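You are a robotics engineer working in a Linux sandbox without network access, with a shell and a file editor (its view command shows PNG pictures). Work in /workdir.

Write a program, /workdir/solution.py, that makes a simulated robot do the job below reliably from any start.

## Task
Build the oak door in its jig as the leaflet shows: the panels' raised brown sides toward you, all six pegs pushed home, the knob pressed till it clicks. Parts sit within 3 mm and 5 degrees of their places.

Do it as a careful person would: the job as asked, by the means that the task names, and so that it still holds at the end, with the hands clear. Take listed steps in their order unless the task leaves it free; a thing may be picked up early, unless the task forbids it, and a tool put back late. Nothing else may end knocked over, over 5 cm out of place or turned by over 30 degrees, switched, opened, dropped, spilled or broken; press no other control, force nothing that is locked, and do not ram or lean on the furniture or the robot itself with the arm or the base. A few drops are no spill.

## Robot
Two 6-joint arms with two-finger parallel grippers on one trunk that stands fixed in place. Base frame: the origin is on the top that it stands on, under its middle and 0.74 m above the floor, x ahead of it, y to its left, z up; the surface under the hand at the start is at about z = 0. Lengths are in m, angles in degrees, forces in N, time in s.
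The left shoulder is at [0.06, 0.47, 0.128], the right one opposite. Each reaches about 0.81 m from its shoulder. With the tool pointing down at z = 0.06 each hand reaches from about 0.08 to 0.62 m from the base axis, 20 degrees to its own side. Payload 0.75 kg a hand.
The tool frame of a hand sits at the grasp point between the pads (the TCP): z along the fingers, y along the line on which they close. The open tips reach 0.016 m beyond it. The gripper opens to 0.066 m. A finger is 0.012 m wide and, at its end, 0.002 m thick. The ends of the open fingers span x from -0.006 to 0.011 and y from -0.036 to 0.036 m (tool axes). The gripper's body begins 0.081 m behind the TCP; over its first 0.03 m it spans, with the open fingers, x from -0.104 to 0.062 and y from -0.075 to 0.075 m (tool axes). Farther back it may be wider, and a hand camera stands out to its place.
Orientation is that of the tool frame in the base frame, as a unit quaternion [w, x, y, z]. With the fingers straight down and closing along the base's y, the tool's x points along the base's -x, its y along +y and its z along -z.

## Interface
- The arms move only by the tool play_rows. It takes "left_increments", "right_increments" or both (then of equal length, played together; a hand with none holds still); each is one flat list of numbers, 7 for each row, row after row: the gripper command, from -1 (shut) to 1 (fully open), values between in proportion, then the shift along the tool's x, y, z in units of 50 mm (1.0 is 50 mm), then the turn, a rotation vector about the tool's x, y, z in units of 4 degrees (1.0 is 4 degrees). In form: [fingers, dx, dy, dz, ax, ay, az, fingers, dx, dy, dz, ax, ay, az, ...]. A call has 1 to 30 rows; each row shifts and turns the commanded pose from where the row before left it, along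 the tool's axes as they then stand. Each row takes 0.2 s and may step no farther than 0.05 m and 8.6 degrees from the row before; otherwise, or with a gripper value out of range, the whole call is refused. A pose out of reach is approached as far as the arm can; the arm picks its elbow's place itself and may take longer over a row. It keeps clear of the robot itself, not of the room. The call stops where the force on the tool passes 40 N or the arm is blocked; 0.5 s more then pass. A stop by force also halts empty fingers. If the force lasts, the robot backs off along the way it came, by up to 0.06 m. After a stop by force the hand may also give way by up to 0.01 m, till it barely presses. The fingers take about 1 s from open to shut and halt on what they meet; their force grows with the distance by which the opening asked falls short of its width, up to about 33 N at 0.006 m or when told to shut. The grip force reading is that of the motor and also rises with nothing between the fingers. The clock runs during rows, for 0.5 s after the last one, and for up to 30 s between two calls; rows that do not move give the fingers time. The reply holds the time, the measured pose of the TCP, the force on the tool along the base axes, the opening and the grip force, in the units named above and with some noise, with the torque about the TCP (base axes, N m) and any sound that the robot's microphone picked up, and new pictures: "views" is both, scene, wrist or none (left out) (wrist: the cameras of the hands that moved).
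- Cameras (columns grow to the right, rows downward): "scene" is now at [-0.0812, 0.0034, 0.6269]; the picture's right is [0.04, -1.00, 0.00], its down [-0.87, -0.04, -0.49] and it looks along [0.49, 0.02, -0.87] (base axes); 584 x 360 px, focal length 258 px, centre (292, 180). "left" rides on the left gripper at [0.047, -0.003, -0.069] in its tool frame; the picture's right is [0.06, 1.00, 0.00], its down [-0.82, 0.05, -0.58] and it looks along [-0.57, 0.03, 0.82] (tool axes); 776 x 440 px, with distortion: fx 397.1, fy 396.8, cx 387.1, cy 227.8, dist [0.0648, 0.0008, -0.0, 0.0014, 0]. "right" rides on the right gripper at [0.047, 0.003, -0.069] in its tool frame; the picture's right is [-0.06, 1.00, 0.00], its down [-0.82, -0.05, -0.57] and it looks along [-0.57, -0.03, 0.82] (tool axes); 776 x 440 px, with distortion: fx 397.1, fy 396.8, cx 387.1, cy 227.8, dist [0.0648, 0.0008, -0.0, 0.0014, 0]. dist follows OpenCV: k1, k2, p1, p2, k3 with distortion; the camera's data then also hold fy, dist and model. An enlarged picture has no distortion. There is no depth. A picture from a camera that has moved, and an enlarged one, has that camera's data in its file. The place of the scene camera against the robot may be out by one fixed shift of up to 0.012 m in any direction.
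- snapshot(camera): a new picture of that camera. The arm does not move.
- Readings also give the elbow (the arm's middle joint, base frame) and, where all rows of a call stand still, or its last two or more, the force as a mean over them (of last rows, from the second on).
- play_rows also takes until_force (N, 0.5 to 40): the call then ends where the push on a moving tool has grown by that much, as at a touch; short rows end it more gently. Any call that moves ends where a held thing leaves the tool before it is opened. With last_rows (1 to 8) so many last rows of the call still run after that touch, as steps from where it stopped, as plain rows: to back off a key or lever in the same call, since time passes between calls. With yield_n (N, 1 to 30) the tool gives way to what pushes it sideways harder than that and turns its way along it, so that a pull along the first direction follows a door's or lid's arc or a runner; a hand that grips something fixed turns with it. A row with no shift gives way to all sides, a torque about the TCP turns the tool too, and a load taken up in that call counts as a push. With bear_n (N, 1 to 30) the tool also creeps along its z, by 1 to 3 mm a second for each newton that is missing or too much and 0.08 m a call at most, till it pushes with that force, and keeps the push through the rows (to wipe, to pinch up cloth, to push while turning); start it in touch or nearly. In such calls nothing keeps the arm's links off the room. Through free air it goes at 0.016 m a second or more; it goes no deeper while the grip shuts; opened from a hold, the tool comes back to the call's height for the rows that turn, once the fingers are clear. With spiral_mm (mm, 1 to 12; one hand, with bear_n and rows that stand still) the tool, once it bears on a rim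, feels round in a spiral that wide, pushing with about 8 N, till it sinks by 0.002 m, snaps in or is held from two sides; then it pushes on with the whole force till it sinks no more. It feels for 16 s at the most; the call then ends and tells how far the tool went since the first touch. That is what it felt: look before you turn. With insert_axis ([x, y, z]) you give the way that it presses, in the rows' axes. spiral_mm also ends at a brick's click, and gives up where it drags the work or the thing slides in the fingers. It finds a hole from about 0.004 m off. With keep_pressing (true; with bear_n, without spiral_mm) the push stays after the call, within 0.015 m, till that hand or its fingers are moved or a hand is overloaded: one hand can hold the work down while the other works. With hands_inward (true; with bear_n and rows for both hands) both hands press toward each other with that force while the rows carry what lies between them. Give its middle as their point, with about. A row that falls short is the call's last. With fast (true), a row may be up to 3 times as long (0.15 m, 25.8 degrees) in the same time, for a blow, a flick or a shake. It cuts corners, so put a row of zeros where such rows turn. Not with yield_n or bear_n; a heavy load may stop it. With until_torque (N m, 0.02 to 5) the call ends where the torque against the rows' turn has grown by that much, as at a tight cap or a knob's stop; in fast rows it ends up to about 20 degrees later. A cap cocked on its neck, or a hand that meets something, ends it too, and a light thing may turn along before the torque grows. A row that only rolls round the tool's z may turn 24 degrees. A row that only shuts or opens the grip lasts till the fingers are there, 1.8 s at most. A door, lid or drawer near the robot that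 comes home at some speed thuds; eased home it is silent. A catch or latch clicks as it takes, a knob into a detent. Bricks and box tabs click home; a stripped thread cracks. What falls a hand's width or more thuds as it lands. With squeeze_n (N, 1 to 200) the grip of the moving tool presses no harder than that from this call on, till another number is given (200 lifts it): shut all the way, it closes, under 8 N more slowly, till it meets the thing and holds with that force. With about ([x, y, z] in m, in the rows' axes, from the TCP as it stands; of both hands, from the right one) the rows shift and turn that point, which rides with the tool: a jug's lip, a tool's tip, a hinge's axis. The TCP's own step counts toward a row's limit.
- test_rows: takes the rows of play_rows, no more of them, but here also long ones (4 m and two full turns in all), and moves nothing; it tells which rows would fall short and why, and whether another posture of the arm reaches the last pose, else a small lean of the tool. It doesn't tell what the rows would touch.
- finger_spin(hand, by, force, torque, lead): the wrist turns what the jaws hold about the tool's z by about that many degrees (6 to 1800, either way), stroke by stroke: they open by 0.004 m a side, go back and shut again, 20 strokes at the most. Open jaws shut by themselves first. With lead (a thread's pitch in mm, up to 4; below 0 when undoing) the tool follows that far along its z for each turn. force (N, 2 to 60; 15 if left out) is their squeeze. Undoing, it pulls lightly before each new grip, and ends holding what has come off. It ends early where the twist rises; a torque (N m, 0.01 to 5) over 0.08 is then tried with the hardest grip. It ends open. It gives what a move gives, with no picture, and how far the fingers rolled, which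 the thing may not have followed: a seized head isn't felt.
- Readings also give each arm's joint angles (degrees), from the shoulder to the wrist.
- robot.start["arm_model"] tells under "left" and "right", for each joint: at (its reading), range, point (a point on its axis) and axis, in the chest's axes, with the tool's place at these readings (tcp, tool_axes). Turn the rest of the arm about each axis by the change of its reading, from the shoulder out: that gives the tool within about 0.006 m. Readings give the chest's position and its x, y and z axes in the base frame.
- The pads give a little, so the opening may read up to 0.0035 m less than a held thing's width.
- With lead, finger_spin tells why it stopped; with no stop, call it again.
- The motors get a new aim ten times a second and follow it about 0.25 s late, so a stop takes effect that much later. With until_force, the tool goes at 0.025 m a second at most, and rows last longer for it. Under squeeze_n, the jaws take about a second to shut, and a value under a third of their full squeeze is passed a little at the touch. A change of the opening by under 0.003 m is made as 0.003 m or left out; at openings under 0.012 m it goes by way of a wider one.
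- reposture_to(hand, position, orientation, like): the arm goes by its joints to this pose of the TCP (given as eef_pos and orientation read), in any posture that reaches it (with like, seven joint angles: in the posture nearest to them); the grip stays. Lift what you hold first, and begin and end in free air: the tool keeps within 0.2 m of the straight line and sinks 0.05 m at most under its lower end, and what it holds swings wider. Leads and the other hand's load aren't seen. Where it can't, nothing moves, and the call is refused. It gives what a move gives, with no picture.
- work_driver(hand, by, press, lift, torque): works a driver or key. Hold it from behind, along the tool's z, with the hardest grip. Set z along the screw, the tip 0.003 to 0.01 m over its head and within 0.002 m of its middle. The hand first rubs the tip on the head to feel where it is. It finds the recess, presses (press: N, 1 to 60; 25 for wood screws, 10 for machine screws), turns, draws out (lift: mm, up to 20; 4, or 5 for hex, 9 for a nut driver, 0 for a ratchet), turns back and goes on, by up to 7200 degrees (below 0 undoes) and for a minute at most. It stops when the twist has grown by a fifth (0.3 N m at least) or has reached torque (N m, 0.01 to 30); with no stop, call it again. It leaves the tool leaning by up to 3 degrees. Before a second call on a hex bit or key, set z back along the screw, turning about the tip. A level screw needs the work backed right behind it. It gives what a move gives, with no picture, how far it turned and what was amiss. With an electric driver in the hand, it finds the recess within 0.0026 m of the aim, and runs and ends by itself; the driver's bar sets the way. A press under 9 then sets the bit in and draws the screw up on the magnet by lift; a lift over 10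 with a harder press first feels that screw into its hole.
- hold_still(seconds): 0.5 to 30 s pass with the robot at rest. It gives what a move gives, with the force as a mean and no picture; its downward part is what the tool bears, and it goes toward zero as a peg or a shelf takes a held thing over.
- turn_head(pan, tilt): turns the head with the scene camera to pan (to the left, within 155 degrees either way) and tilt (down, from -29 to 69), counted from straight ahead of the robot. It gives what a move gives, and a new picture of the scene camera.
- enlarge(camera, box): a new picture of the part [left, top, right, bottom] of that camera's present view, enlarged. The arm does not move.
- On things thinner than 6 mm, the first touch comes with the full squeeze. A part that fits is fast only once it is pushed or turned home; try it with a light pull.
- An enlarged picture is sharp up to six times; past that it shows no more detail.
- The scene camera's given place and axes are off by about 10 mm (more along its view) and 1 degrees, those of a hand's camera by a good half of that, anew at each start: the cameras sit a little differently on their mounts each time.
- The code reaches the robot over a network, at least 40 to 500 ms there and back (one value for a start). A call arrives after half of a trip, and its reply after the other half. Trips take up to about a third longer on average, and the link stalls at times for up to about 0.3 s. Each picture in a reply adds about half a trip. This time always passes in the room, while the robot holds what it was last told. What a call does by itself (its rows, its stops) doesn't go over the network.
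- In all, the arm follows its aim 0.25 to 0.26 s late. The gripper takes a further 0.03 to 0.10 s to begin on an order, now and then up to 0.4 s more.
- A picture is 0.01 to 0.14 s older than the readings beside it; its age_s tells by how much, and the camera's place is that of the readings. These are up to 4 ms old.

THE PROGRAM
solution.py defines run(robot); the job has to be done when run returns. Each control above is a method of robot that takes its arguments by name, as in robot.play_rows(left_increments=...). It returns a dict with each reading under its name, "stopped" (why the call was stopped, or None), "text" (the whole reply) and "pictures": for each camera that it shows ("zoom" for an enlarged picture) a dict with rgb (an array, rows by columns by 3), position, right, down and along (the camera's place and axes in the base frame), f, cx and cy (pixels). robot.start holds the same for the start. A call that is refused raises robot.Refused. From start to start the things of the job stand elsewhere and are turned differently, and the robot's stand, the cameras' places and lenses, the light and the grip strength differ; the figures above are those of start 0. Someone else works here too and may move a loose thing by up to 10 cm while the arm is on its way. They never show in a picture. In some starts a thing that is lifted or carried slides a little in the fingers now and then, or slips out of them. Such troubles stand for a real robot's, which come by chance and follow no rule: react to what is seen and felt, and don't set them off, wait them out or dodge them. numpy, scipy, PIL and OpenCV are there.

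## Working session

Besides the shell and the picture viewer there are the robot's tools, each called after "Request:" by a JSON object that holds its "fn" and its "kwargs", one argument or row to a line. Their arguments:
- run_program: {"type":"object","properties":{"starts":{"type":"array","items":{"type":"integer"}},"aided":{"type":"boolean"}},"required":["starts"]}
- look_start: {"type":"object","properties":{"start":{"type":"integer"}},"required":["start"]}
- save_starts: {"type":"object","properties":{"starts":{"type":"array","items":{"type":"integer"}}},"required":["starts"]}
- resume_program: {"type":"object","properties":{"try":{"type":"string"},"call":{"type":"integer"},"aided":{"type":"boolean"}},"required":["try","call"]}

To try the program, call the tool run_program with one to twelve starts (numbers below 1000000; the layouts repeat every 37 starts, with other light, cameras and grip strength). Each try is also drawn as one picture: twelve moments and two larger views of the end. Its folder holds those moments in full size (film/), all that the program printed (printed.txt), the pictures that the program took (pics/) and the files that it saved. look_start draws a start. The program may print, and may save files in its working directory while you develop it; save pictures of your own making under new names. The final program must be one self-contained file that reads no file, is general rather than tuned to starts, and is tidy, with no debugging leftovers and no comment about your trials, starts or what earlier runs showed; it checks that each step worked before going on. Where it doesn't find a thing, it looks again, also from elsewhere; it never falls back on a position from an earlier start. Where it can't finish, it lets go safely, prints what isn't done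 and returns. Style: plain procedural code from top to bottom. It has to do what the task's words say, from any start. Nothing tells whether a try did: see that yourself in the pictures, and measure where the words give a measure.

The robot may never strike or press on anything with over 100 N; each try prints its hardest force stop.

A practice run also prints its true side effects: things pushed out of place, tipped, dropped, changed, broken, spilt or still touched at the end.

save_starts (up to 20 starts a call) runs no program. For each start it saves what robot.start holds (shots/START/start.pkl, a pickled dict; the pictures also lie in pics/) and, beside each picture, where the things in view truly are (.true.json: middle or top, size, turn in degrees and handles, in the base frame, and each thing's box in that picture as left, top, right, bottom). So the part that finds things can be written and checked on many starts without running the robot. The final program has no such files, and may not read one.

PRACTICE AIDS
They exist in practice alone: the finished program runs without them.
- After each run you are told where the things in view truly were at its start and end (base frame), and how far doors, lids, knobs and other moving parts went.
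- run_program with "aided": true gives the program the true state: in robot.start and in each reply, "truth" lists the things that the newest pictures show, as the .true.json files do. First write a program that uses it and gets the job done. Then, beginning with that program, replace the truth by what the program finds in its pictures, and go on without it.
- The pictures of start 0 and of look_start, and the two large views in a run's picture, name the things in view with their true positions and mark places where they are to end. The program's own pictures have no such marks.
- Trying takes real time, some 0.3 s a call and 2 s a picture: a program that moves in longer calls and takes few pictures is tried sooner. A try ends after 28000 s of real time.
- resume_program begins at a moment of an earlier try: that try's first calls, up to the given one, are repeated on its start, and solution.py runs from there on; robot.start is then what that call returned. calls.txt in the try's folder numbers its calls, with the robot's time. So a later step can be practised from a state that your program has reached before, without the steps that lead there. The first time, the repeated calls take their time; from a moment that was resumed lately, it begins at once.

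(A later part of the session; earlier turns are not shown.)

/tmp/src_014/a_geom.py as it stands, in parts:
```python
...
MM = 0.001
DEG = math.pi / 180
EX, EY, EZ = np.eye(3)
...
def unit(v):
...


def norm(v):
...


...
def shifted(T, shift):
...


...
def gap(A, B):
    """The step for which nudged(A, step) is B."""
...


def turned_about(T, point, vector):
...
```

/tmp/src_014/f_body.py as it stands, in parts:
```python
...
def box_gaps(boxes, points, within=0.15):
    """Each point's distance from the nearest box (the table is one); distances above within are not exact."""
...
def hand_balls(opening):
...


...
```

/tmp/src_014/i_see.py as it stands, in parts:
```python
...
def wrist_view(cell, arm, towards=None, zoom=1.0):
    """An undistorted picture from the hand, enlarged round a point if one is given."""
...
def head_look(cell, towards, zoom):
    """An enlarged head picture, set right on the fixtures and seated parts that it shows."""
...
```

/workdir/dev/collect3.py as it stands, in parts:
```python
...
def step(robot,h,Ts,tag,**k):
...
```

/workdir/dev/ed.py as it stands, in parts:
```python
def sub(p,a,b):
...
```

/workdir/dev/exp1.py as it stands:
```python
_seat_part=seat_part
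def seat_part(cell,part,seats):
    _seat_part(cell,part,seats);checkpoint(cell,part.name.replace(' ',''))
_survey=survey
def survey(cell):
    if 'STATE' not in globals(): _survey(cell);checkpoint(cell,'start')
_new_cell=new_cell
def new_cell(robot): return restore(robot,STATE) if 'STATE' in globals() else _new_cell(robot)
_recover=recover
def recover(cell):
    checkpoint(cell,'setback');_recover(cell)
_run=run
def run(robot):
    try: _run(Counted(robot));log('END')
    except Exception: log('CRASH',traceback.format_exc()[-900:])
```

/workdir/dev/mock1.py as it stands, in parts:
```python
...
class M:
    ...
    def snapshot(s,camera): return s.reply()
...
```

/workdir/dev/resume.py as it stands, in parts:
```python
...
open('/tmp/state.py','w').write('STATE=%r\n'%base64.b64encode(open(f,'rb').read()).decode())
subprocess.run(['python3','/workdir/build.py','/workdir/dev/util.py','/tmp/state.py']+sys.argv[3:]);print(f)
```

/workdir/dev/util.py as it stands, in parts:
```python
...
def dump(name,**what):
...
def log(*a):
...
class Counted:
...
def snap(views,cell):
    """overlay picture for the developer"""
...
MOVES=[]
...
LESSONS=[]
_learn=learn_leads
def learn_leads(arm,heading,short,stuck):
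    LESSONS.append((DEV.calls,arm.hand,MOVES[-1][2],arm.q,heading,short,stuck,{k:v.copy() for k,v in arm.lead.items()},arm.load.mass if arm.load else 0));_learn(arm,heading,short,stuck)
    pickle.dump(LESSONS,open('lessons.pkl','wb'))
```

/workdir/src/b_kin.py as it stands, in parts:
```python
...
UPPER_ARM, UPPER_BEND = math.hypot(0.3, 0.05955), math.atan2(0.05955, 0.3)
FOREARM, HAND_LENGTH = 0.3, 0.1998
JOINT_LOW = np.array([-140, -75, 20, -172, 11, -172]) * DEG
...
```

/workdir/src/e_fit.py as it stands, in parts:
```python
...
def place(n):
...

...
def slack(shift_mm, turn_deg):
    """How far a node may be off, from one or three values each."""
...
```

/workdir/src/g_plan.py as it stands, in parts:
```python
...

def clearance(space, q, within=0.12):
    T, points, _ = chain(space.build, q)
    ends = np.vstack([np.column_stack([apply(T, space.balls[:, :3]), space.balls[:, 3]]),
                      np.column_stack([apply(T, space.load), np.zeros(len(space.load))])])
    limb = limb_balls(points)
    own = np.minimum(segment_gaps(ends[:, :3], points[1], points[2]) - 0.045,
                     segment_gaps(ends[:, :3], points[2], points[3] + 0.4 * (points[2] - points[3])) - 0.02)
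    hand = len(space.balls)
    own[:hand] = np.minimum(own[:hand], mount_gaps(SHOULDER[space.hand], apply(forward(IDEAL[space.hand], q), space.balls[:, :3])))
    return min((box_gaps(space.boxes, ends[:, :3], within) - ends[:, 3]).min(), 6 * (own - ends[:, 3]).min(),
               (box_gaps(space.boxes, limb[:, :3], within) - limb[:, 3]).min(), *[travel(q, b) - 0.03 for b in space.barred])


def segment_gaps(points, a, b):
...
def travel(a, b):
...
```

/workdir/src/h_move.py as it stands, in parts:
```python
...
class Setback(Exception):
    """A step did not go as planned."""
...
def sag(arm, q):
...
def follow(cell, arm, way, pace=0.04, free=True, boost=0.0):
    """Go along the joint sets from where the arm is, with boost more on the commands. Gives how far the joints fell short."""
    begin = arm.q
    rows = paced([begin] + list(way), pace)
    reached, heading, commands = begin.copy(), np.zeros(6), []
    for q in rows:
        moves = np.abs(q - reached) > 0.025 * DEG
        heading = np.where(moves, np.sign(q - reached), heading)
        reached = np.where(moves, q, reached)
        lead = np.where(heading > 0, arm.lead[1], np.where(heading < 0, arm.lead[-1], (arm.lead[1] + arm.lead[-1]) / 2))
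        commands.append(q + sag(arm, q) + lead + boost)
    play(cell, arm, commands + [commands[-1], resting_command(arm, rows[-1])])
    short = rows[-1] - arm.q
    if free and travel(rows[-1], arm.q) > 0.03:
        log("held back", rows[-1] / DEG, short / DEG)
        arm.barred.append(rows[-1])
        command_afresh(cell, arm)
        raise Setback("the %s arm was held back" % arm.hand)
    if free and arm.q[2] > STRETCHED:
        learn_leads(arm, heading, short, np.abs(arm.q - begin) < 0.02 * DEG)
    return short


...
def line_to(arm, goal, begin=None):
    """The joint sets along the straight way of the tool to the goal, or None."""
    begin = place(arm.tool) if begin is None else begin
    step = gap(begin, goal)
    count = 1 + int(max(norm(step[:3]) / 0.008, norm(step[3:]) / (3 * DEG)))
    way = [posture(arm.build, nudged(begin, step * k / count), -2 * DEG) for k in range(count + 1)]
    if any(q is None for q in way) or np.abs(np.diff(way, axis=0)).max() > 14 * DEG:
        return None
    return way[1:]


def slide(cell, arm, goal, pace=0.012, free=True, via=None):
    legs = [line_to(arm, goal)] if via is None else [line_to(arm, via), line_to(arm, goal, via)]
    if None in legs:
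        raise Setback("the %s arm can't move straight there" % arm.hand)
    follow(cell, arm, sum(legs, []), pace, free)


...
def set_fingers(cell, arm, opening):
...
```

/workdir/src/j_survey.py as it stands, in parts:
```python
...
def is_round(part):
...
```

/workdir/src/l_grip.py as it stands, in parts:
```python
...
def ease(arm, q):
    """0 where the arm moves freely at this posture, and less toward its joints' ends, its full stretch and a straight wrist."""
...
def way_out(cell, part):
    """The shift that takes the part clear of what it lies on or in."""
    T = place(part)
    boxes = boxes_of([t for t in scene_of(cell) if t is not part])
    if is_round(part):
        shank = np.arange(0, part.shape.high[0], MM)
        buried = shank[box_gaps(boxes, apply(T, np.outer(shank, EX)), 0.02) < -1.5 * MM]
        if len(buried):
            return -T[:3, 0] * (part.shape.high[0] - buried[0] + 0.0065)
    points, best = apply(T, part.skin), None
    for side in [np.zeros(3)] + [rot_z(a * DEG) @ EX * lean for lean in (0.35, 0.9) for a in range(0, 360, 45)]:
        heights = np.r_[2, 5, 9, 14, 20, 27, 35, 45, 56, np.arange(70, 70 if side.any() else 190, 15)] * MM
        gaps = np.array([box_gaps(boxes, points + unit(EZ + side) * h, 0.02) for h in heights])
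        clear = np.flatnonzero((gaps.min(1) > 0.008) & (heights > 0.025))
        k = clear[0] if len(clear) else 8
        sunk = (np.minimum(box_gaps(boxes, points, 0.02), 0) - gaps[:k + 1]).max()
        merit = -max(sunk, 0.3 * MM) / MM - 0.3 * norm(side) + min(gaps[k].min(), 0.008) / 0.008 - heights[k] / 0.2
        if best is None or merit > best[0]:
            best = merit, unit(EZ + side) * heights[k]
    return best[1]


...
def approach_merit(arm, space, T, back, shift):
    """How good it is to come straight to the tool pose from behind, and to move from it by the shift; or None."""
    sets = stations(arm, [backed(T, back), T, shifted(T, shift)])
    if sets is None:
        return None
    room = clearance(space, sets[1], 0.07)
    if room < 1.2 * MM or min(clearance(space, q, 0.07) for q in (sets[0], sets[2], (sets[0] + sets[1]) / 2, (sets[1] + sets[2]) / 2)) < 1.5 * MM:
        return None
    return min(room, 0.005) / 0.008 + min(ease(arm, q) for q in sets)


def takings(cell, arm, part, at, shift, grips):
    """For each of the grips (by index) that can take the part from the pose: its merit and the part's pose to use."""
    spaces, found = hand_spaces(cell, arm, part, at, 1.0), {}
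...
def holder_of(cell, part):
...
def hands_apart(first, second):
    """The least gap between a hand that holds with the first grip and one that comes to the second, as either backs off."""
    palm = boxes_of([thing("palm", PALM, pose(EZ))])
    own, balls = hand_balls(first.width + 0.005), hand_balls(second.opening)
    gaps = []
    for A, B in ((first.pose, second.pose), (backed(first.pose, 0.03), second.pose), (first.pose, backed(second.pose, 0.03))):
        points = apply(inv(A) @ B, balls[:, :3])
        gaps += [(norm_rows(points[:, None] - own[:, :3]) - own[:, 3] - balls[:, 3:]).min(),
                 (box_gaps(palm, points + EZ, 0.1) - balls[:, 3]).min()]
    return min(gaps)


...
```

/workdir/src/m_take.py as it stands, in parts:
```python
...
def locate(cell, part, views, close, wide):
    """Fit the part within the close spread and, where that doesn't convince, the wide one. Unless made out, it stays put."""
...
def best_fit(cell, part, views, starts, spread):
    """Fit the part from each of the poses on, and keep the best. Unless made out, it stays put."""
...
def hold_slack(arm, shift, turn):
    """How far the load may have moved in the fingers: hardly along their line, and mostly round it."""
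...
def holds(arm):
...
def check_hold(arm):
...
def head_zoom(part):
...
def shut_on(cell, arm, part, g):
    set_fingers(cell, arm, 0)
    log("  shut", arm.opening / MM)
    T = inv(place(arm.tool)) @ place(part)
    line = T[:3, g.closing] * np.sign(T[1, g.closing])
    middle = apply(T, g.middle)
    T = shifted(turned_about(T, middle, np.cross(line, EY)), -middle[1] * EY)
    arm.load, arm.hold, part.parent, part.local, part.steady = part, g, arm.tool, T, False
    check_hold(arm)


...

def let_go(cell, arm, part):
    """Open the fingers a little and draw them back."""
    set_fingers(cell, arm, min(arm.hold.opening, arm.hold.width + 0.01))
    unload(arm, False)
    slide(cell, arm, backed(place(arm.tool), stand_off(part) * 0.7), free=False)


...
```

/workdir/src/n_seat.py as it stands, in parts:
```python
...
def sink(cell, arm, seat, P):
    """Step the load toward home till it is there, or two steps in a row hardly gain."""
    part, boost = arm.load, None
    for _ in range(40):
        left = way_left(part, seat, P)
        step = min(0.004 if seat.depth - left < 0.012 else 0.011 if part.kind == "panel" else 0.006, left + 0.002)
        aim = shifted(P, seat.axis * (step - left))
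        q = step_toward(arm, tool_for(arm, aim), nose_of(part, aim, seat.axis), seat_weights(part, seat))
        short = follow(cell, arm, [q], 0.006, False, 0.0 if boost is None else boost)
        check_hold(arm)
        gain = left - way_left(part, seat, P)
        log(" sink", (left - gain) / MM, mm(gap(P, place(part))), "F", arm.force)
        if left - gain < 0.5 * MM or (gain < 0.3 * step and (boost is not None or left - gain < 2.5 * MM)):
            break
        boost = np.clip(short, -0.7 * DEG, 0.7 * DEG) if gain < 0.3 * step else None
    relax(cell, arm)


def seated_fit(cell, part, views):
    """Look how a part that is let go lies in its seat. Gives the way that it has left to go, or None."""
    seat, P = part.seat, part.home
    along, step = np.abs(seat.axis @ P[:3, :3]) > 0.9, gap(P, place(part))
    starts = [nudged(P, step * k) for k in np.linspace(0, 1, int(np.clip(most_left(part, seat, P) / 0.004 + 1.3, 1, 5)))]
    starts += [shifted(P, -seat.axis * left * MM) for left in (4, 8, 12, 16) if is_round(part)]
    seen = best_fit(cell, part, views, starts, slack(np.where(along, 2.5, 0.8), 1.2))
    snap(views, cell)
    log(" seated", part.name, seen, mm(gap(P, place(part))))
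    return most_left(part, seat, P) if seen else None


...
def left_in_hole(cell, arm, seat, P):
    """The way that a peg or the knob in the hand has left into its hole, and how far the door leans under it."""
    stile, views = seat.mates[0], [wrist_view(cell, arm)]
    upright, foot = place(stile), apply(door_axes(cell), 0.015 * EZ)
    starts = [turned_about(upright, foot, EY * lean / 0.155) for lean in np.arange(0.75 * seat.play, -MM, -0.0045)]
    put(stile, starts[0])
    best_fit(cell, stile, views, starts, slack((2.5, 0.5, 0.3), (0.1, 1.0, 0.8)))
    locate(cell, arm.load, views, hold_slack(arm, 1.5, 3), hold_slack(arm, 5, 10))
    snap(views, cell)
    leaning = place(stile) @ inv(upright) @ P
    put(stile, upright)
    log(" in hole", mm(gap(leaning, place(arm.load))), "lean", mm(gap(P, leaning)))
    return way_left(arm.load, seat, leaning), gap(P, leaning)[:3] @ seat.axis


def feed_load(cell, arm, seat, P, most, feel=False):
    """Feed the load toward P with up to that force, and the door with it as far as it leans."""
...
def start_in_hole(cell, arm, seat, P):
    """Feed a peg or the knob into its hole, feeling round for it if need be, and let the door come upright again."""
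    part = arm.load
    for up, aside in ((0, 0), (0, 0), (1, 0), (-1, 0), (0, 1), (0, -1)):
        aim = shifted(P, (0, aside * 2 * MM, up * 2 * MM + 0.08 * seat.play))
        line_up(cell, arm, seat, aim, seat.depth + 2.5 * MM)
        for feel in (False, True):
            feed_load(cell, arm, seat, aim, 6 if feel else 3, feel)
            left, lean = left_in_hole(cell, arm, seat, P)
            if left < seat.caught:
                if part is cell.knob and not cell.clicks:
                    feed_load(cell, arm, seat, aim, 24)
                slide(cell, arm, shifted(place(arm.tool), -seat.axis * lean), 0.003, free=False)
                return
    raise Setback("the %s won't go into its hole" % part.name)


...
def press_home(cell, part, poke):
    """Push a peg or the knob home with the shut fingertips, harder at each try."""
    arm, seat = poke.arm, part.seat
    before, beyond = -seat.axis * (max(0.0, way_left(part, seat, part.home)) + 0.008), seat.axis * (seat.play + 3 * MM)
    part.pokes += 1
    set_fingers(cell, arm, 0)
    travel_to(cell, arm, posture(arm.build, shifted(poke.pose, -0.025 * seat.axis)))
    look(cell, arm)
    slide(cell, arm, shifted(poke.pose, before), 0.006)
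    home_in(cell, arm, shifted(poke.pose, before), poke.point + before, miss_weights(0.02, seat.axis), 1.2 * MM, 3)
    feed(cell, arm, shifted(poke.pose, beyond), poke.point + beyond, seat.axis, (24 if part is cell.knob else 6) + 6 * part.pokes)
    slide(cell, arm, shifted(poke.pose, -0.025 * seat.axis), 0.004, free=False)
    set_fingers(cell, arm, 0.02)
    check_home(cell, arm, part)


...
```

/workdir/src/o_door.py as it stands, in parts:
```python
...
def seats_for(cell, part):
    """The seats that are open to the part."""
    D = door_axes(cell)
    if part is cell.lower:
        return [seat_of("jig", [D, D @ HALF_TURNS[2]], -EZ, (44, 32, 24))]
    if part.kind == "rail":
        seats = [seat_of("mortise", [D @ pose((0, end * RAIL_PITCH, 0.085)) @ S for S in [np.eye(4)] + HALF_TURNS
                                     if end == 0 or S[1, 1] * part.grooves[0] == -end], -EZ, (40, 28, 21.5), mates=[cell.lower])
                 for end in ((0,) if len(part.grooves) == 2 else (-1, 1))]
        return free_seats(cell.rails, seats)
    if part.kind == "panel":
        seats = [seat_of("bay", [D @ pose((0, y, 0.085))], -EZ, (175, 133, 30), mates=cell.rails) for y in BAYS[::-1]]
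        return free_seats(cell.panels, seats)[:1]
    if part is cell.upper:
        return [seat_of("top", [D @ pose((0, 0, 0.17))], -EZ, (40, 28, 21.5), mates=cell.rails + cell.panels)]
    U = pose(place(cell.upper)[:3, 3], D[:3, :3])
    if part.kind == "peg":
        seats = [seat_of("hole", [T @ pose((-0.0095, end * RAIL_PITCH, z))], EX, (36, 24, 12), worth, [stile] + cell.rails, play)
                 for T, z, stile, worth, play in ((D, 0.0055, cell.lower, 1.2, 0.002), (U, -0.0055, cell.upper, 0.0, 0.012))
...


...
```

View /workdir/v/a.png

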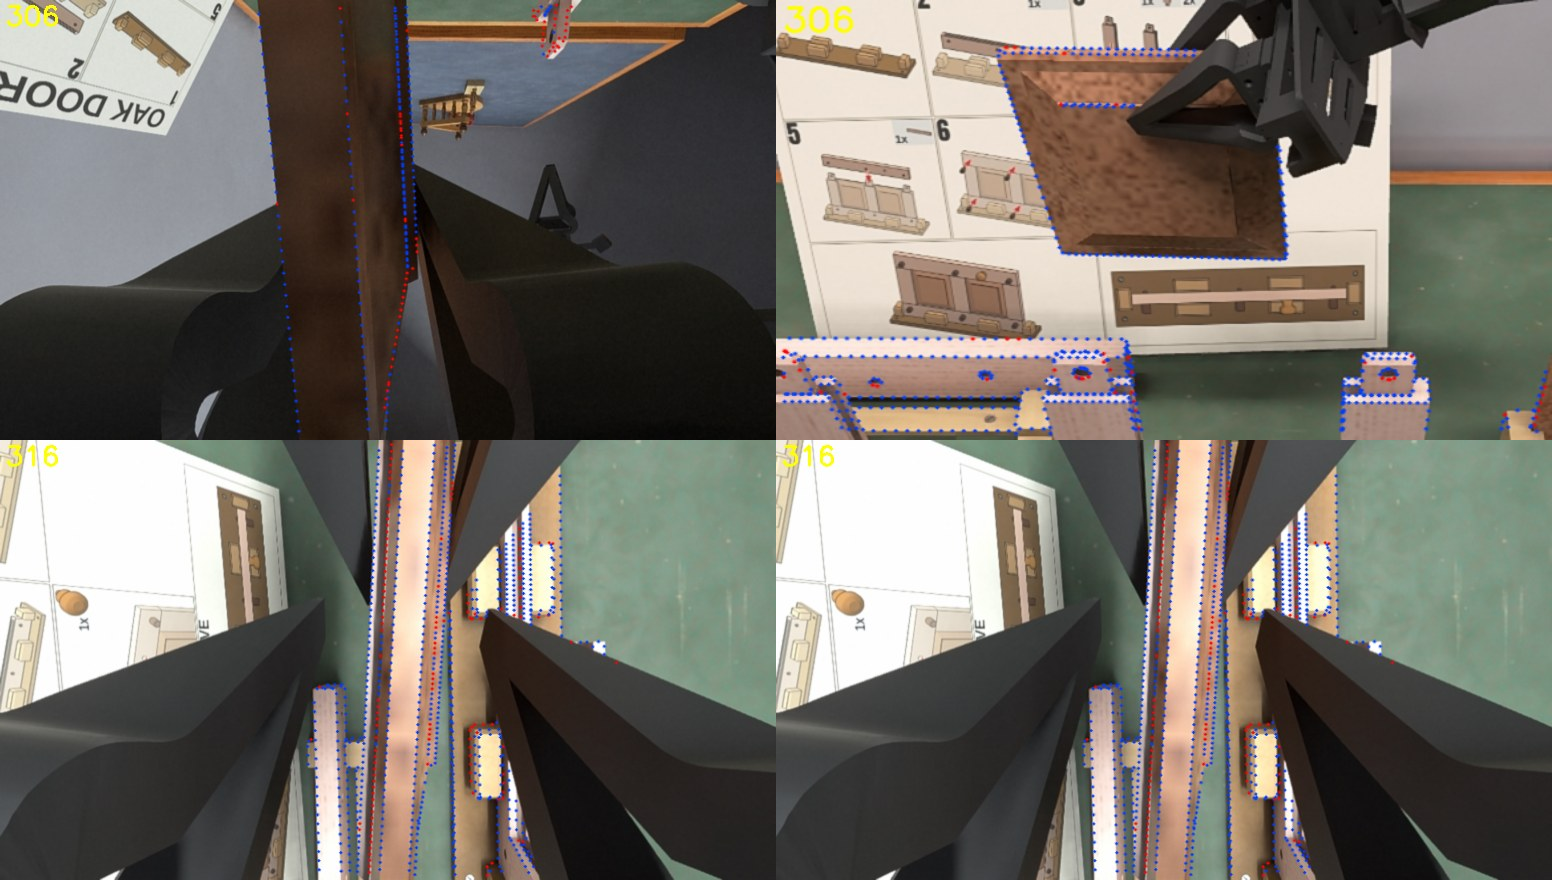

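```bash
cd /workdir/dev; cat ed.py; python3 - <<'E'
from ed import *
# singular postures
sub('g_plan','''    return min((box_gaps(space.boxes, ends[:, :3], within) - ends[:, 3]).min(), 6 * (own - ends[:, 3]).min(),
               (box_gaps(space.boxes, limb[:, :3], within) - limb[:, 3]).min(), *[travel(q, b) - 0.03 for b in space.barred])
''','''    return min((box_gaps(space.boxes, ends[:, :3], within) - ends[:, 3]).min(), 6 * (own - ends[:, 3]).min(),
               (box_gaps(space.boxes, limb[:, :3], within) - limb[:, 3]).min(), singular_gap(q),
               *[travel(q, b) - 0.03 for b in space.barred])
''')
sub('g_plan','''def clearance(space''','''def singular_gap(q):
    """How far the arm is from having its wrist over its shoulder or its elbow straight, where rows go astray."""
    outward = UPPER_ARM * math.sin(q[1] + UPPER_BEND) + FOREARM * math.sin(q[1] + q[2])
    return min(0.6 * (outward - 0.04), 0.1 * (q[2] - JOINT_LOW[2]))


def clearance(space''')
# room along the way out
sub('l_grip','''    room = clearance(space, sets[1], 0.07)
    if room < 1.2 * MM or min(clearance(space, q, 0.07) for q in (sets[0], sets[2], (sets[0] + sets[1]) / 2, (sets[1] + sets[2]) / 2)) < 1.5 * MM:
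        return None
    return min(room, 0.005) / 0.008 + min(ease(arm, q) for q in sets)
''','''    room = clearance(space, sets[1], 0.07)
    if room < 1.2 * MM:
        return None
    around = min(clearance(space, q, 0.07) for q in (sets[0], sets[2], (sets[0] + sets[1]) / 2, (sets[1] + sets[2]) / 2))
    if around < 1.5 * MM:
        return None
    return min(room, 0.005) / 0.008 - (max(0.0, 0.006 - around) / 0.004) ** 2 + min(ease(arm, q) for q in sets)
''')
sub('l_grip','''    own, balls = hand_balls(first.width + 0.005), hand_balls(second.opening)
''','''    own, balls = [np.vstack([hand_balls(g.width), hand_balls(g.opening)]) for g in (first, second)]
''')
sub('l_grip','"""The least gap between a hand that holds with the first grip and one that comes to the second, as either backs off."""','"""The least gap between the hands of two grips, open or shut, as either backs off."""')
# slide gives what fell short
sub('h_move','''def slide(cell, arm, goal, pace=0.012, free=True, via=None):''','''def slide(cell, arm, goal, pace=0.012, free=True, via=None, boost=0.0):''')
sub('h_move','''    follow(cell, arm, sum(legs, []), pace, free)''','''    return follow(cell, arm, sum(legs, []), pace, free, boost)''')
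sub('h_move','''        commands.append(q + sag(arm, q) + lead + boost)''','''        commands.append(q + sag(arm, q) + lead + np.clip(boost, -0.7 * DEG, 0.7 * DEG))''')
sub('n_seat','''        boost = np.clip(short, -0.7 * DEG, 0.7 * DEG) if gain < 0.3 * step else None''','''        boost = short if gain < 0.3 * step else None''')
sub('m_take','''    begin = place(arm.tool)
    for _ in range(2):
        slide(cell, arm, shifted(begin, shift), 0.008, free=False)
        if (shift - gap(begin, place(arm.tool))[:3]) @ unit(shift) < (3.5 if is_round(part) else 8) * MM:
''','''    begin, short = place(arm.tool), 0.0
    for _ in range(2):
        short = slide(cell, arm, shifted(begin, shift), 0.008, free=False, boost=short)
        if (shift - gap(begin, place(arm.tool))[:3]) @ unit(shift) < (8 if shift[2] > 0.01 else 4) * MM:
''')
sub('m_take','''    log("  shut", arm.opening / MM)
''','''    log("  shut", arm.opening / MM)
    arm.hold = g
    if not holds(arm):
        part.lost = holder_of(cell, part) is None
        let_go(cell, arm, part, g.opening)
        raise Setback("the fingers don't get hold of the %s" % part.name)
''')
sub('m_take','''    arm.load, arm.hold, part.parent, part.local, part.steady = part, g, arm.tool, T, False
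    check_hold(arm)
''','''    arm.load, part.parent, part.local, part.steady = part, arm.tool, T, False
''')
sub('m_take','''def let_go(cell, arm, part):
    """Open the fingers a little and draw them back."""
    set_fingers(cell, arm, min(arm.hold.opening, arm.hold.width + 0.01))
''','''def let_go(cell, arm, part, opening=None):
    """Open the fingers, just a little unless told otherwise, and draw them back."""
    set_fingers(cell, arm, opening or min(arm.hold.opening, arm.hold.width + 0.01))
''')
# droop of pegs
sub('n_seat','''    starts += [shifted(P, -seat.axis * left * MM) for left in (4, 8, 12, 16) if is_round(part)]
    seen = best_fit(cell, part, views, starts, slack(np.where(along, 2.5, 0.8), 1.2))
''','''    if is_round(part):
        starts = [drooped(P, seat, left * MM) for left in sorted((0, 4, 8, 12, 16), key=lambda left: abs(left * MM + step[:3] @ seat.axis))]
    seen = best_fit(cell, part, views, starts, slack(np.where(along, 2.5, 0.8), 2.0 if is_round(part) else 1.2))
''')
sub('n_seat','''def seated_fit(''','''def drooped(P, seat, left):
    """How a peg hangs in its hole with that way left to go."""
    return shifted(turned_about(shifted(P, -seat.axis * left), P[:3, 3], -EY * (1.5 * DEG + 7 * left)), -0.3 * MM * EZ)


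def seated_fit(''')
sub('n_seat','''    stile, views = seat.mates[0], [wrist_view(cell, arm)]
''','''    stile, views = seat.mates[0], [wrist_view(cell, arm)]
    above = head_look(cell, place(stile)[:3, 3], head_zoom(stile))
''')
sub('n_seat','''    best_fit(cell, stile, views, starts, slack((2.5, 0.5, 0.3), (0.1, 1.0, 0.8)))
    locate(cell, arm.load, views, hold_slack(arm, 1.5, 3), hold_slack(arm, 5, 10))
    snap(views, cell)
''','''    best_fit(cell, stile, views + [above], starts, slack((2.5, 0.5, 0.3), (0.1, 1.0, 0.8)))
    locate(cell, arm.load, views, hold_slack(arm, 1.5, 3), hold_slack(arm, 5, 10))
    snap(views + [above], cell)
''')
sub('n_seat','''        aim = shifted(P, (0, aside * 2 * MM, up * 2 * MM + 0.08 * seat.play))
''','''        aim = shifted(P, (0, aside * 2 * MM, up * 2 * MM + 0.08 * seat.play))
        aim = turned_about(aim, aim[:3, 3] + 0.6 * seat.depth * seat.axis, EY * 3 * seat.play)
''')
sub('n_seat','''            feed_load(cell, arm, seat, aim, 6 if feel else 3, feel)''','''            feed_load(cell, arm, seat, aim, (3 if part is cell.knob else 9) + 3 * feel, feel)''')
sub('n_seat','''(24 if part is cell.knob else 6) + 6 * part.pokes''','''(24 if part is cell.knob else 12) + 6 * part.pokes''')
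sub('o_door','(36, 24, 12)','(36, 24, 11)')
E
cd ..; sed -n 140,204p src/i_see.py | cut -c1-170; grep -n "def turned_about" -A6 src/a_geom.py; cat build.py
```

```text
def sub(p,a,b):
    p='/workdir/src/'+p+'.py';s=open(p).read();assert s.count(a)==1,(p,a,s.count(a));open(p,'w').write(s.replace(a,b))
def between(p,a,b,new):
    p='/workdir/src/'+p+'.py';s=open(p).read();assert s.count(a)==1,(p,a,s.count(a));i=s.index(a);j=s.index(b,i) if b else len(s);open(p,'w').write(s[:i]+new+s[j:])
    to_camera = lever_map(C[:3, 3] - found[:3, 3]) @ own_to_outer(found)
    arm.sightings = arm.sightings[:12] + arm.sightings[12:][-24:]
    arm.sightings.append(Record(q=arm.q, camera=C, covariance=to_camera @ result.covariance @ to_camera.T))
    learn_errors(arm)
    return result


def look(cell, arm):
    view = wrist_view(cell, arm)
    sight_fixtures(cell, arm, view)
    return view


def head_look(cell, towards, zoom):
    """An enlarged head picture, set right on the fixtures and seated parts that it shows."""
    view = head_view(cell, towards, zoom)
    view.camera = node(place(cell.head))
    if fit([view], anchors_of(cell), scene_of(cell), [(view.camera, slack(0.5, 0.06))], (5, 4), 7).overall < 0.4:
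        view.camera = node(place(cell.head))
    return view


def look_postures(arm, space, targets, ranges, steepest, count, room, seed=0):
    """Random joint sets at which the camera looks at one of the targets from the clear."""
    random, found = np.random.default_rng(seed), []
    for _ in range(count * 60):
        target = targets[random.integers(len(targets))]
        along = unit(random.normal(size=3) * 0.6 - EZ)
        if along[2] > -math.cos(steepest):
            continue
        C = frame(target - along * random.uniform(*ranges), random.normal(size=3), along) @ pose(rotation=rot(EX * -8 * DEG))
        q = posture(arm.build, C @ inv(arm.camera.local), 7 * DEG)
        if q is not None and clearance(space, q) > room:
            found.append(q)
            if len(found) == count:
                break
    return found


def calibrate(cell, arm):
    """Look at the fixtures from those postures that tell most about the arm's errors. Gives the views."""
    targets = [apply(place(f), s.middle) for f in cell.fixtures if f.name != "stile rack" for s in f.shape.solids]
    space = space_for(cell, arm)
    choices = [q for q in look_postures(arm, space, targets, (0.22, 0.3), 48 * DEG, 160, 0.07) if forward(arm.build, q)[2, 3] > 0.16]
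    noise, views = np.diag(1 / slack(1, 0.25) ** 2), []
    learn_errors(arm)

    def worth(q):
        rates = camera_rates(arm, q)[1]
        return np.linalg.slogdet(np.eye(6) + noise @ rates @ arm.doubt @ rates.T)[1] - 1.5 * travel(arm.q, q)

    for _ in range(min(12, len(choices))):
        travel_to(cell, arm, choices.pop(int(np.argmax([worth(q) for q in choices]))))
        view = wrist_view(cell, arm)
        if len(arm.mount_sightings) < 3:
            sight_fingers(cell, arm, view)
        sight_fixtures(cell, arm, view)
        views.append((arm.q, view, frozen(view)))
        if len(arm.sightings) >= 6 and arm.mount_sightings:
            arm.known = True
            learn_errors(arm)
            for q, _, still in views:
                still.camera.local = forward(arm.build, q) @ arm.camera.local
            return [still for _, _, still in views]
    raise Setback("the %s hand's camera can't make out the fixtures" % arm.hand)
71:def turned_about(T, point, vector):
72-    R = rot(vector)
73-    return pose(point + R @ (T[:3, 3] - point), R @ T[:3, :3])
74-
import sys,glob
parts=[open(f).read() for f in sorted(glob.glob('/workdir/src/*.py'))]
for f in sys.argv[1:]: parts.append('\n'+open(f).read())
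open('/workdir/solution.py','w').write(''.join(parts).rstrip()+'\n')
```

```bash
cd /workdir
python3 - <<'E'
s=open('/workdir/dev/exp1.py').read()
s=s.replace("""    try: _run(Counted(robot));log('END')
    except Exception: log('CRASH',traceback.format_exc()[-900:])""","""    r=Counted(robot)
    try: _run(r);log('END')
    except Exception: log('CRASH',traceback.format_exc()[-900:])
    pickle.dump(MOVES,open('moves.pkl','wb'));pickle.dump(r.snapshot(camera='scene').get('truth'),open('truth.pkl','wb'))""")
open('/workdir/dev/exp1.py','w').write(s)
s=open('/workdir/dev/util.py').read()
s=s.replace("""_learn(arm,heading,short,stuck)
    pickle.dump(LESSONS,open('lessons.pkl','wb'))""","""_learn(arm,heading,short,stuck)""")
open('/workdir/dev/util.py','w').write(s)
E
python3 build.py dev/util.py dev/exp1.py; time ./py 575 dev/mock1.py 24 | tail -5; grep -E "SETB|CRASH|END|PLAN" /tmp/m/log.txt | cut -c1-110 | tail -30
```

```text
939/1764 seek peg 2 [343.37 137.39 199.97] [342 141 197] (np.float64(-0.4), 0.27, 40, False)
939/1764 seek peg 2 [342.96 137.48 198.54] [343 139 204] (np.float64(-0.35), 0.4, 97, True)
939/1764 SETBACK the peg 2 is nowhere to be seen
940/1768 END

44/90 PLAN rail 2 right table False 2.4 grip 1 [0 0 15] tool z [0 0 -1]
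66/128 PLAN plain stile left jig False 3.17 grip 0 [0 0 5] tool z [0 -0.5 -0.87]
102/169 PLAN rail 1 right mortise False 3.97 grip 1 [0 0 0] tool z [1 0 -0]
140/220 PLAN rail 2 left mortise False 3.88 grip 1 [0 0 0] tool z [1 0 -0]
178/271 PLAN rail 3 right mortise False 3.91 grip 1 [0 0 0] tool z [1 0 -0]
215/324 PLAN panel 1 right bay True 0.54 grip 0 [-1.9 -14 35] tool z [-0 0.98 -0.17]
276/419 PLAN panel 2 right bay False 3.17 grip 0 [-1.9 0 35] tool z [-0 0.53 -0.85]
320/480 PLAN knob stile left top False 2.79 grip 0 [0 0 5] tool z [0 -0.5 -0.87]
405/563 PLAN peg 1 left hole False 3.65 grip 1 [-10 0 0] tool z [0.54 -0.22 -0.81]
442/624 PLAN peg 2 left hole False 3.0 grip 1 [-10 0 0] tool z [0.29 0 -0.96]
500/717 SETBACK the peg 2 has moved
572/902 SETBACK the peg 2 is nowhere to be seen
643/1067 SETBACK the peg 2 is nowhere to be seen
718/1245 SETBACK the peg 2 is nowhere to be seen
793/1422 SETBACK the peg 2 is nowhere to be seen
868/1599 SETBACK the peg 2 is nowhere to be seen
939/1764 SETBACK the peg 2 is nowhere to be seen
940/1768 END
real	7m48.590s
user	7m47.395s
sys	0m1.715s
```

```bash
cd /workdir; awk -F'/' '($1>=455 && $1<=506)' /tmp/m/log.txt | grep -v feed | cut -c1-130 | head -40; cat dev/mock1.py | cut -c1-220
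```

```text
455/648   fit peg 2 0.95 0.89 129 [-0 -0 -0 0 0 -0] sd [0.1 0.1 0.3 0 1 0.3]
455/648   wrist [0.1 0 0.1 -0 0 0]
457/650   fit peg 2 0.96 0.94 129 [-0.1 -0.1 0.1 -0 -0 0] sd [0.1 0.1 0.3 0 0.9 0.2]
457/650   wrist [-0.4 0.1 -0.1 -0 -0.1 0]
457/650  lined up [-0.4 0.1 -0.1 -0 -0.1 0]
471/666   fit knob stile 0.95 0.97 281 [-9.6 -0.1 0.4 0 -1.6 0] sd [0.3 0.1 0.2 0.1 0.7 0.1]
471/666   fit peg 2 0.98 0.96 47 [0.2 0 0 -0 0.3 0.2] sd [0.1 0.1 0.4 0 2.3 0.7]
471/666  in hole [0.4 -0 0.9 0.2 -0.4 -0.1] lean [-0.7 -0.1 0.5 0 1.8 0]
476/671   fit peg 2 0.85 0.54 122 [-5.4 -0.1 1.3 -0 1.6 -0.2] sd [0.1 0.1 0.3 0 1.4 0.7]
476/671   fit peg 2 0.82 0.53 122 [-1.4 -0 1.6 0 2.2 -0.2] sd [0.1 0.1 0.3 0 1.5 0.7]
476/671   fit peg 2 0.8 0.49 122 [2.6 -0 2.1 0 2.8 -0.2] sd [0.1 0.1 0.3 0 1.5 0.8]
476/671   fit peg 2 0.75 0.42 121 [6.5 -0 2.8 0 3 -0.2] sd [0.2 0.1 0.4 0 1.6 0.8]
476/671   fit peg 2 0.17 0.08 160 [-3.2 -0.1 -0.6 0 -0.1 -0.1] sd [0.6 0.2 0.6 0 1.9 0.9]
476/671  seated peg 2 True [-5.4 -0.1 1 -0 0.1 -0.2]
498/708   fit peg 2 0.08 0.17 76 [0.6 0 0.2 0 0.2 -0.1] sd [0.7 0.5 0.6 0 1.8 1.8]
498/708   fit peg 2 0.1 0.13 83 [-4.7 -1.1 -0.8 -0.1 -0.3 1.2] sd [0.8 0.5 0.6 0 1.8 1.7]
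498/708   fit peg 2 0.09 0.17 78 [-2.7 0.1 -0.1 0 -0.1 -0.1] sd [0.7 0.5 0.6 0 1.8 1.8]
498/708   fit peg 2 0.12 0.16 84 [-2.2 0.1 0.3 0 0.8 -0.2] sd [0.7 0.5 0.5 0 1.8 1.7]
498/708   fit peg 2 0.23 0.23 93 [-3.4 1.1 -0 0 0.3 -0.2] sd [0.7 0.3 0.5 0 1.7 1.2]
498/708  seated peg 2 False [-5.4 -0.1 1 -0 0.1 -0.2]
500/717 SETBACK the peg 2 has moved
501/717   fit peg 1 1.0 1.0 38 [0.2 -0 -0 0 0 -0] sd [0.6 0.4 0.8 0 2 1.6]
501/717  seated peg 1 True [0.2 -0 -0.3 0 -1.5 -0]
# kinematic mock with ray-cast pictures
import pickle,json,sys,numpy as np,time,os
g={};exec(open('/workdir/solution.py').read(),g);globals().update(g);SAG*=0;GIVE*=0
class M:
    class Refused(Exception): pass
    def __init__(s,n):
        s.start=pickle.load(open(f'/workdir/shots/{n}/start.pkl','rb'));tr=s.start['truth']=json.load(open(f'/workdir/shots/{n}/pics/000_scene.true.json'))['things']
        s.c=new_cell(s);s.T={h:read_pose(s.start,h) for h in HANDS};s.op={h:OPEN for h in HANDS};s.t=0;s.calls=0
        k=np.array([t for t in tr if t['name']=='door knob'][0]['centre'])-(0.006,0.403,0.029);k[2]=0
        s.c.kit=node(pose(k));s.c.fixtures=[thing(n,sh,pose(k+at)) for n,(sh,at) in FIXTURES.items()];fill_racks(s.c);s.c.leaflet=thing('l',LEAFLET,pose(k+(0.32,-0.06,0)))
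        for i,t in enumerate([t for t in tr if 'rail' in t['name'] and 'stand' not in t['name']]):
            new_part(s.c,'rail','r',RAILS[(-1,1) if 'double' in t['name'] else (1,)],.07,pose((*t['centre'][:2],.0095),rot_z(t['yaw']*DEG)@rot_y(90*DEG)))
        s.held={};s.cmd=dict(s.T)
        s.H=frame((-0.074,0,0.634),(-0.83,0,-0.558),(0.558,0,-0.83))
    def reply(s,**k):
        r=dict(s.start,stopped=None,text='',time=s.t,**k);s.calls+=1
        for h in HANDS:
            q=posture(IDEAL[h],s.T[h],-1);T,P,_=chain(IDEAL[h],q);x,y,z,w=Rotation.from_matrix(T[:3,:3]).as_quat()
            r.update({h+'_eef_pos':T[:3,3],h+'_orientation':[w,x,y,z],h+'_joint angles':np.insert(q*MIRROR[h]/DEG,2,0),h+'_elbow':P[2],h+'_opening':s.op[h]})
        take_readings(s.c,r)
        if getattr(s,'out',None) and any(s.op[h]<1e-4 and norm(apply(s.T[h],TIP)-place(s.out)[:3,3])<.022 for h in HANDS): put(s.out,shifted(place(s.out),(.005,0,0)));s.out=None
        if norm(place(s.c.knob)[:3,3]-apply(s.c.kit.local,(-.0095,-.08,.207)))<.003 and s.c.knob.parent: r['text']='heard: snap'
        return r
    def play_rows(s,views=None,**k):
        for h in HANDS:
            if h+'_increments' in k:
                R=np.reshape(k[h+'_increments'],(-1,7));assert 0<len(R)<=30;s.t+=0.5+0.2*len(R)
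                for r in R:
                    assert norm(r[1:4])<=1 and norm(r[4:])*4<=8.6
                    s.T[h]=s.cmd[h]=s.cmd[h]@pose(r[1:4]*0.05,rot(r[4:]*4*DEG))
                    if h in s.held and is_round(s.held[h]):
                        p=apply(inv(s.c.kit.local),(s.T[h]@s.held[h].local)[:3,3])
                        if abs(p[1])<.18 and -.0095<p[0]<.05 and p[2]<.22: s.T[h]=shifted(s.T[h],(-.0095-p[0],0,0))
                    s.fingers(h,(r[0]+1)/2*OPEN)
        return s.reply()
    def fingers(s,h,op):
        if h in s.held and op>s.op[h]:
            s.reply();p=s.held.pop(h)
            if p.parent is s.c.arms[h].tool: attach(p,None)
            if p.kind=='peg' and abs(place(p)[1,3]-s.c.kit.local[1,3]-.157)<.01 and place(p)[2,3]>.15: put(p,shifted(place(p),(-.005,0,0)));s.out=p
        if h not in s.held and op<1e-4:
            s.reply();tip=apply(s.T[h],TIP-(0,0,.004))
            for p in s.c.parts:
                o=apply(inv(place(p)),tip)
                if np.all((o>p.shape.low-.001)&(o<p.shape.high+.001)):
                    s.held[h]=p;attach(p,s.c.arms[h].tool);s.op[h]=np.ptp(apply(p.local,p.skin)[:,1]) if p.kind in('peg','knob') else (p.shape.high-p.shape.low)[np.abs(p.local[1,:3]).argmax()];break
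        if h not in s.held: s.op[h]=op
    def reposture_to(s,hand,position,orientation,like):
        s.T[hand]=s.cmd[hand]=read_pose({hand+'_eef_pos':position,hand+'_orientation':orientation},hand);return s.reply()
    def turn_head(s,pan,tilt): return s.reply(pictures={'scene':s.enlarge('scene',[0,0,584,360])['pictures']['zoom']})
    def snapshot(s,camera): return s.reply()
    def enlarge(s,camera,box):
        p=s.start['pictures'][camera];H,W=p['rgb'].shape[:2];z=W/(box[2]-box[0]);C=s.H if camera=='scene' else place(s.c.arms[camera].camera)
        p=dict(position=C[:3,3],right=C[:3,0],down=C[:3,1],along=C[:3,2],f=p['f']*z,cx=(W/2-box[0])*z,cy=(H/2-box[1])*z)
        v=Record(camera=node(C),f=p['f']/2,centre=np.array([p['cx'],p['cy']])/2-.5)
        px=np.array(np.meshgrid(np.arange(W//2),np.arange(H//2))).reshape(2,-1).T
        _,m,n,_=cast(C[:3,3],rays_through(v,px),scene_of(s.c)+robot_of(s.c))
        p['rgb']=cv2.resize((np.exp(COLOUR[m])*(0.68+0.32*n[:,2:]*np.where(n[:,2:]>0,1,.5))).reshape(H//2,W//2,3),(W,H)).astype(np.uint8)
        return {'pictures':{'zoom':p}}
os.makedirs('/tmp/m',exist_ok=True);os.chdir('/tmp/m')
for n in sys.argv[1:]:
    os.system('rm -f /tmp/m/*');g['LOGF'].clear()
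    open('log.txt','w');t=time.time();m=M(int(n));g['run'](m);print(n,m.calls,round(m.t),round(time.time()-t));print(open('log.txt').read()[-700:])
```

```bash
cd /workdir; sed -i 's/if h not in s.held and op<1e-4:/if h not in s.held and op<1e-4<s.op[h]:/' dev/mock1.py
cat > dev/sumry.py <<'E'
import sys,glob,re,pickle,os,numpy as np
def errors(tr):
    things=tr if isinstance(tr,list) else tr.get('things',[])
    st=[t for t in things if t['name'].startswith('plain')]
    if not st: return 'no stile'
    c=np.array(st[0]['centre'])*1000;out=[]
    want={'knob stile':[(0,0,170)],'end rail':[(0,-157.5,85),(0,157.5,85)],'double':[(0,0,85)],'raised':[(-1.9,-78.7,84.5),(-1.9,78.7,84.5)],'walnut':[(-6.5,y,z) for y in(-157.5,0,157.5) for z in(5.5,164.5)],'door knob':[(-17,-80,172.5)]}
    n=0
    for t in things:
        for k,ws in want.items():
            if t['name'].startswith(k):
                d=min((np.array(t['centre'])*1000-c-w for w in ws),key=np.linalg.norm);n+=1
                if np.linalg.norm(d)>2.2: out.append('%s%s'%(k[:6],np.round(d).astype(int).tolist()))
    return 'n=%d '%n+' '.join(out)
for d in sorted(glob.glob('/workdir/runs/%s_*'%sys.argv[1]),key=lambda d:int(d.split('start')[-1])):
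    L=open(d+'/log.txt').read().splitlines() if os.path.exists(d+'/log.txt') else []
    print('==',d.split('_')[-1],L[-1][:60] if L else '',errors(pickle.load(open(d+'/truth.pkl','rb'))) if os.path.exists(d+'/truth.pkl') else '')
    ev=[re.sub(r'/\d+ +',' ',l).replace('SETBACK the','!').replace('HEARD heard:','~')[:int(sys.argv[2]) if len(sys.argv)>2 else 62] for l in L if re.search('SETBACK|HEARD|STOP|CRASH',l)]
    if ev: print('   ',' | '.join(ev[:14]),'...%d'%len(ev) if len(ev)>14 else '')
E
```

```text
(no output)
```

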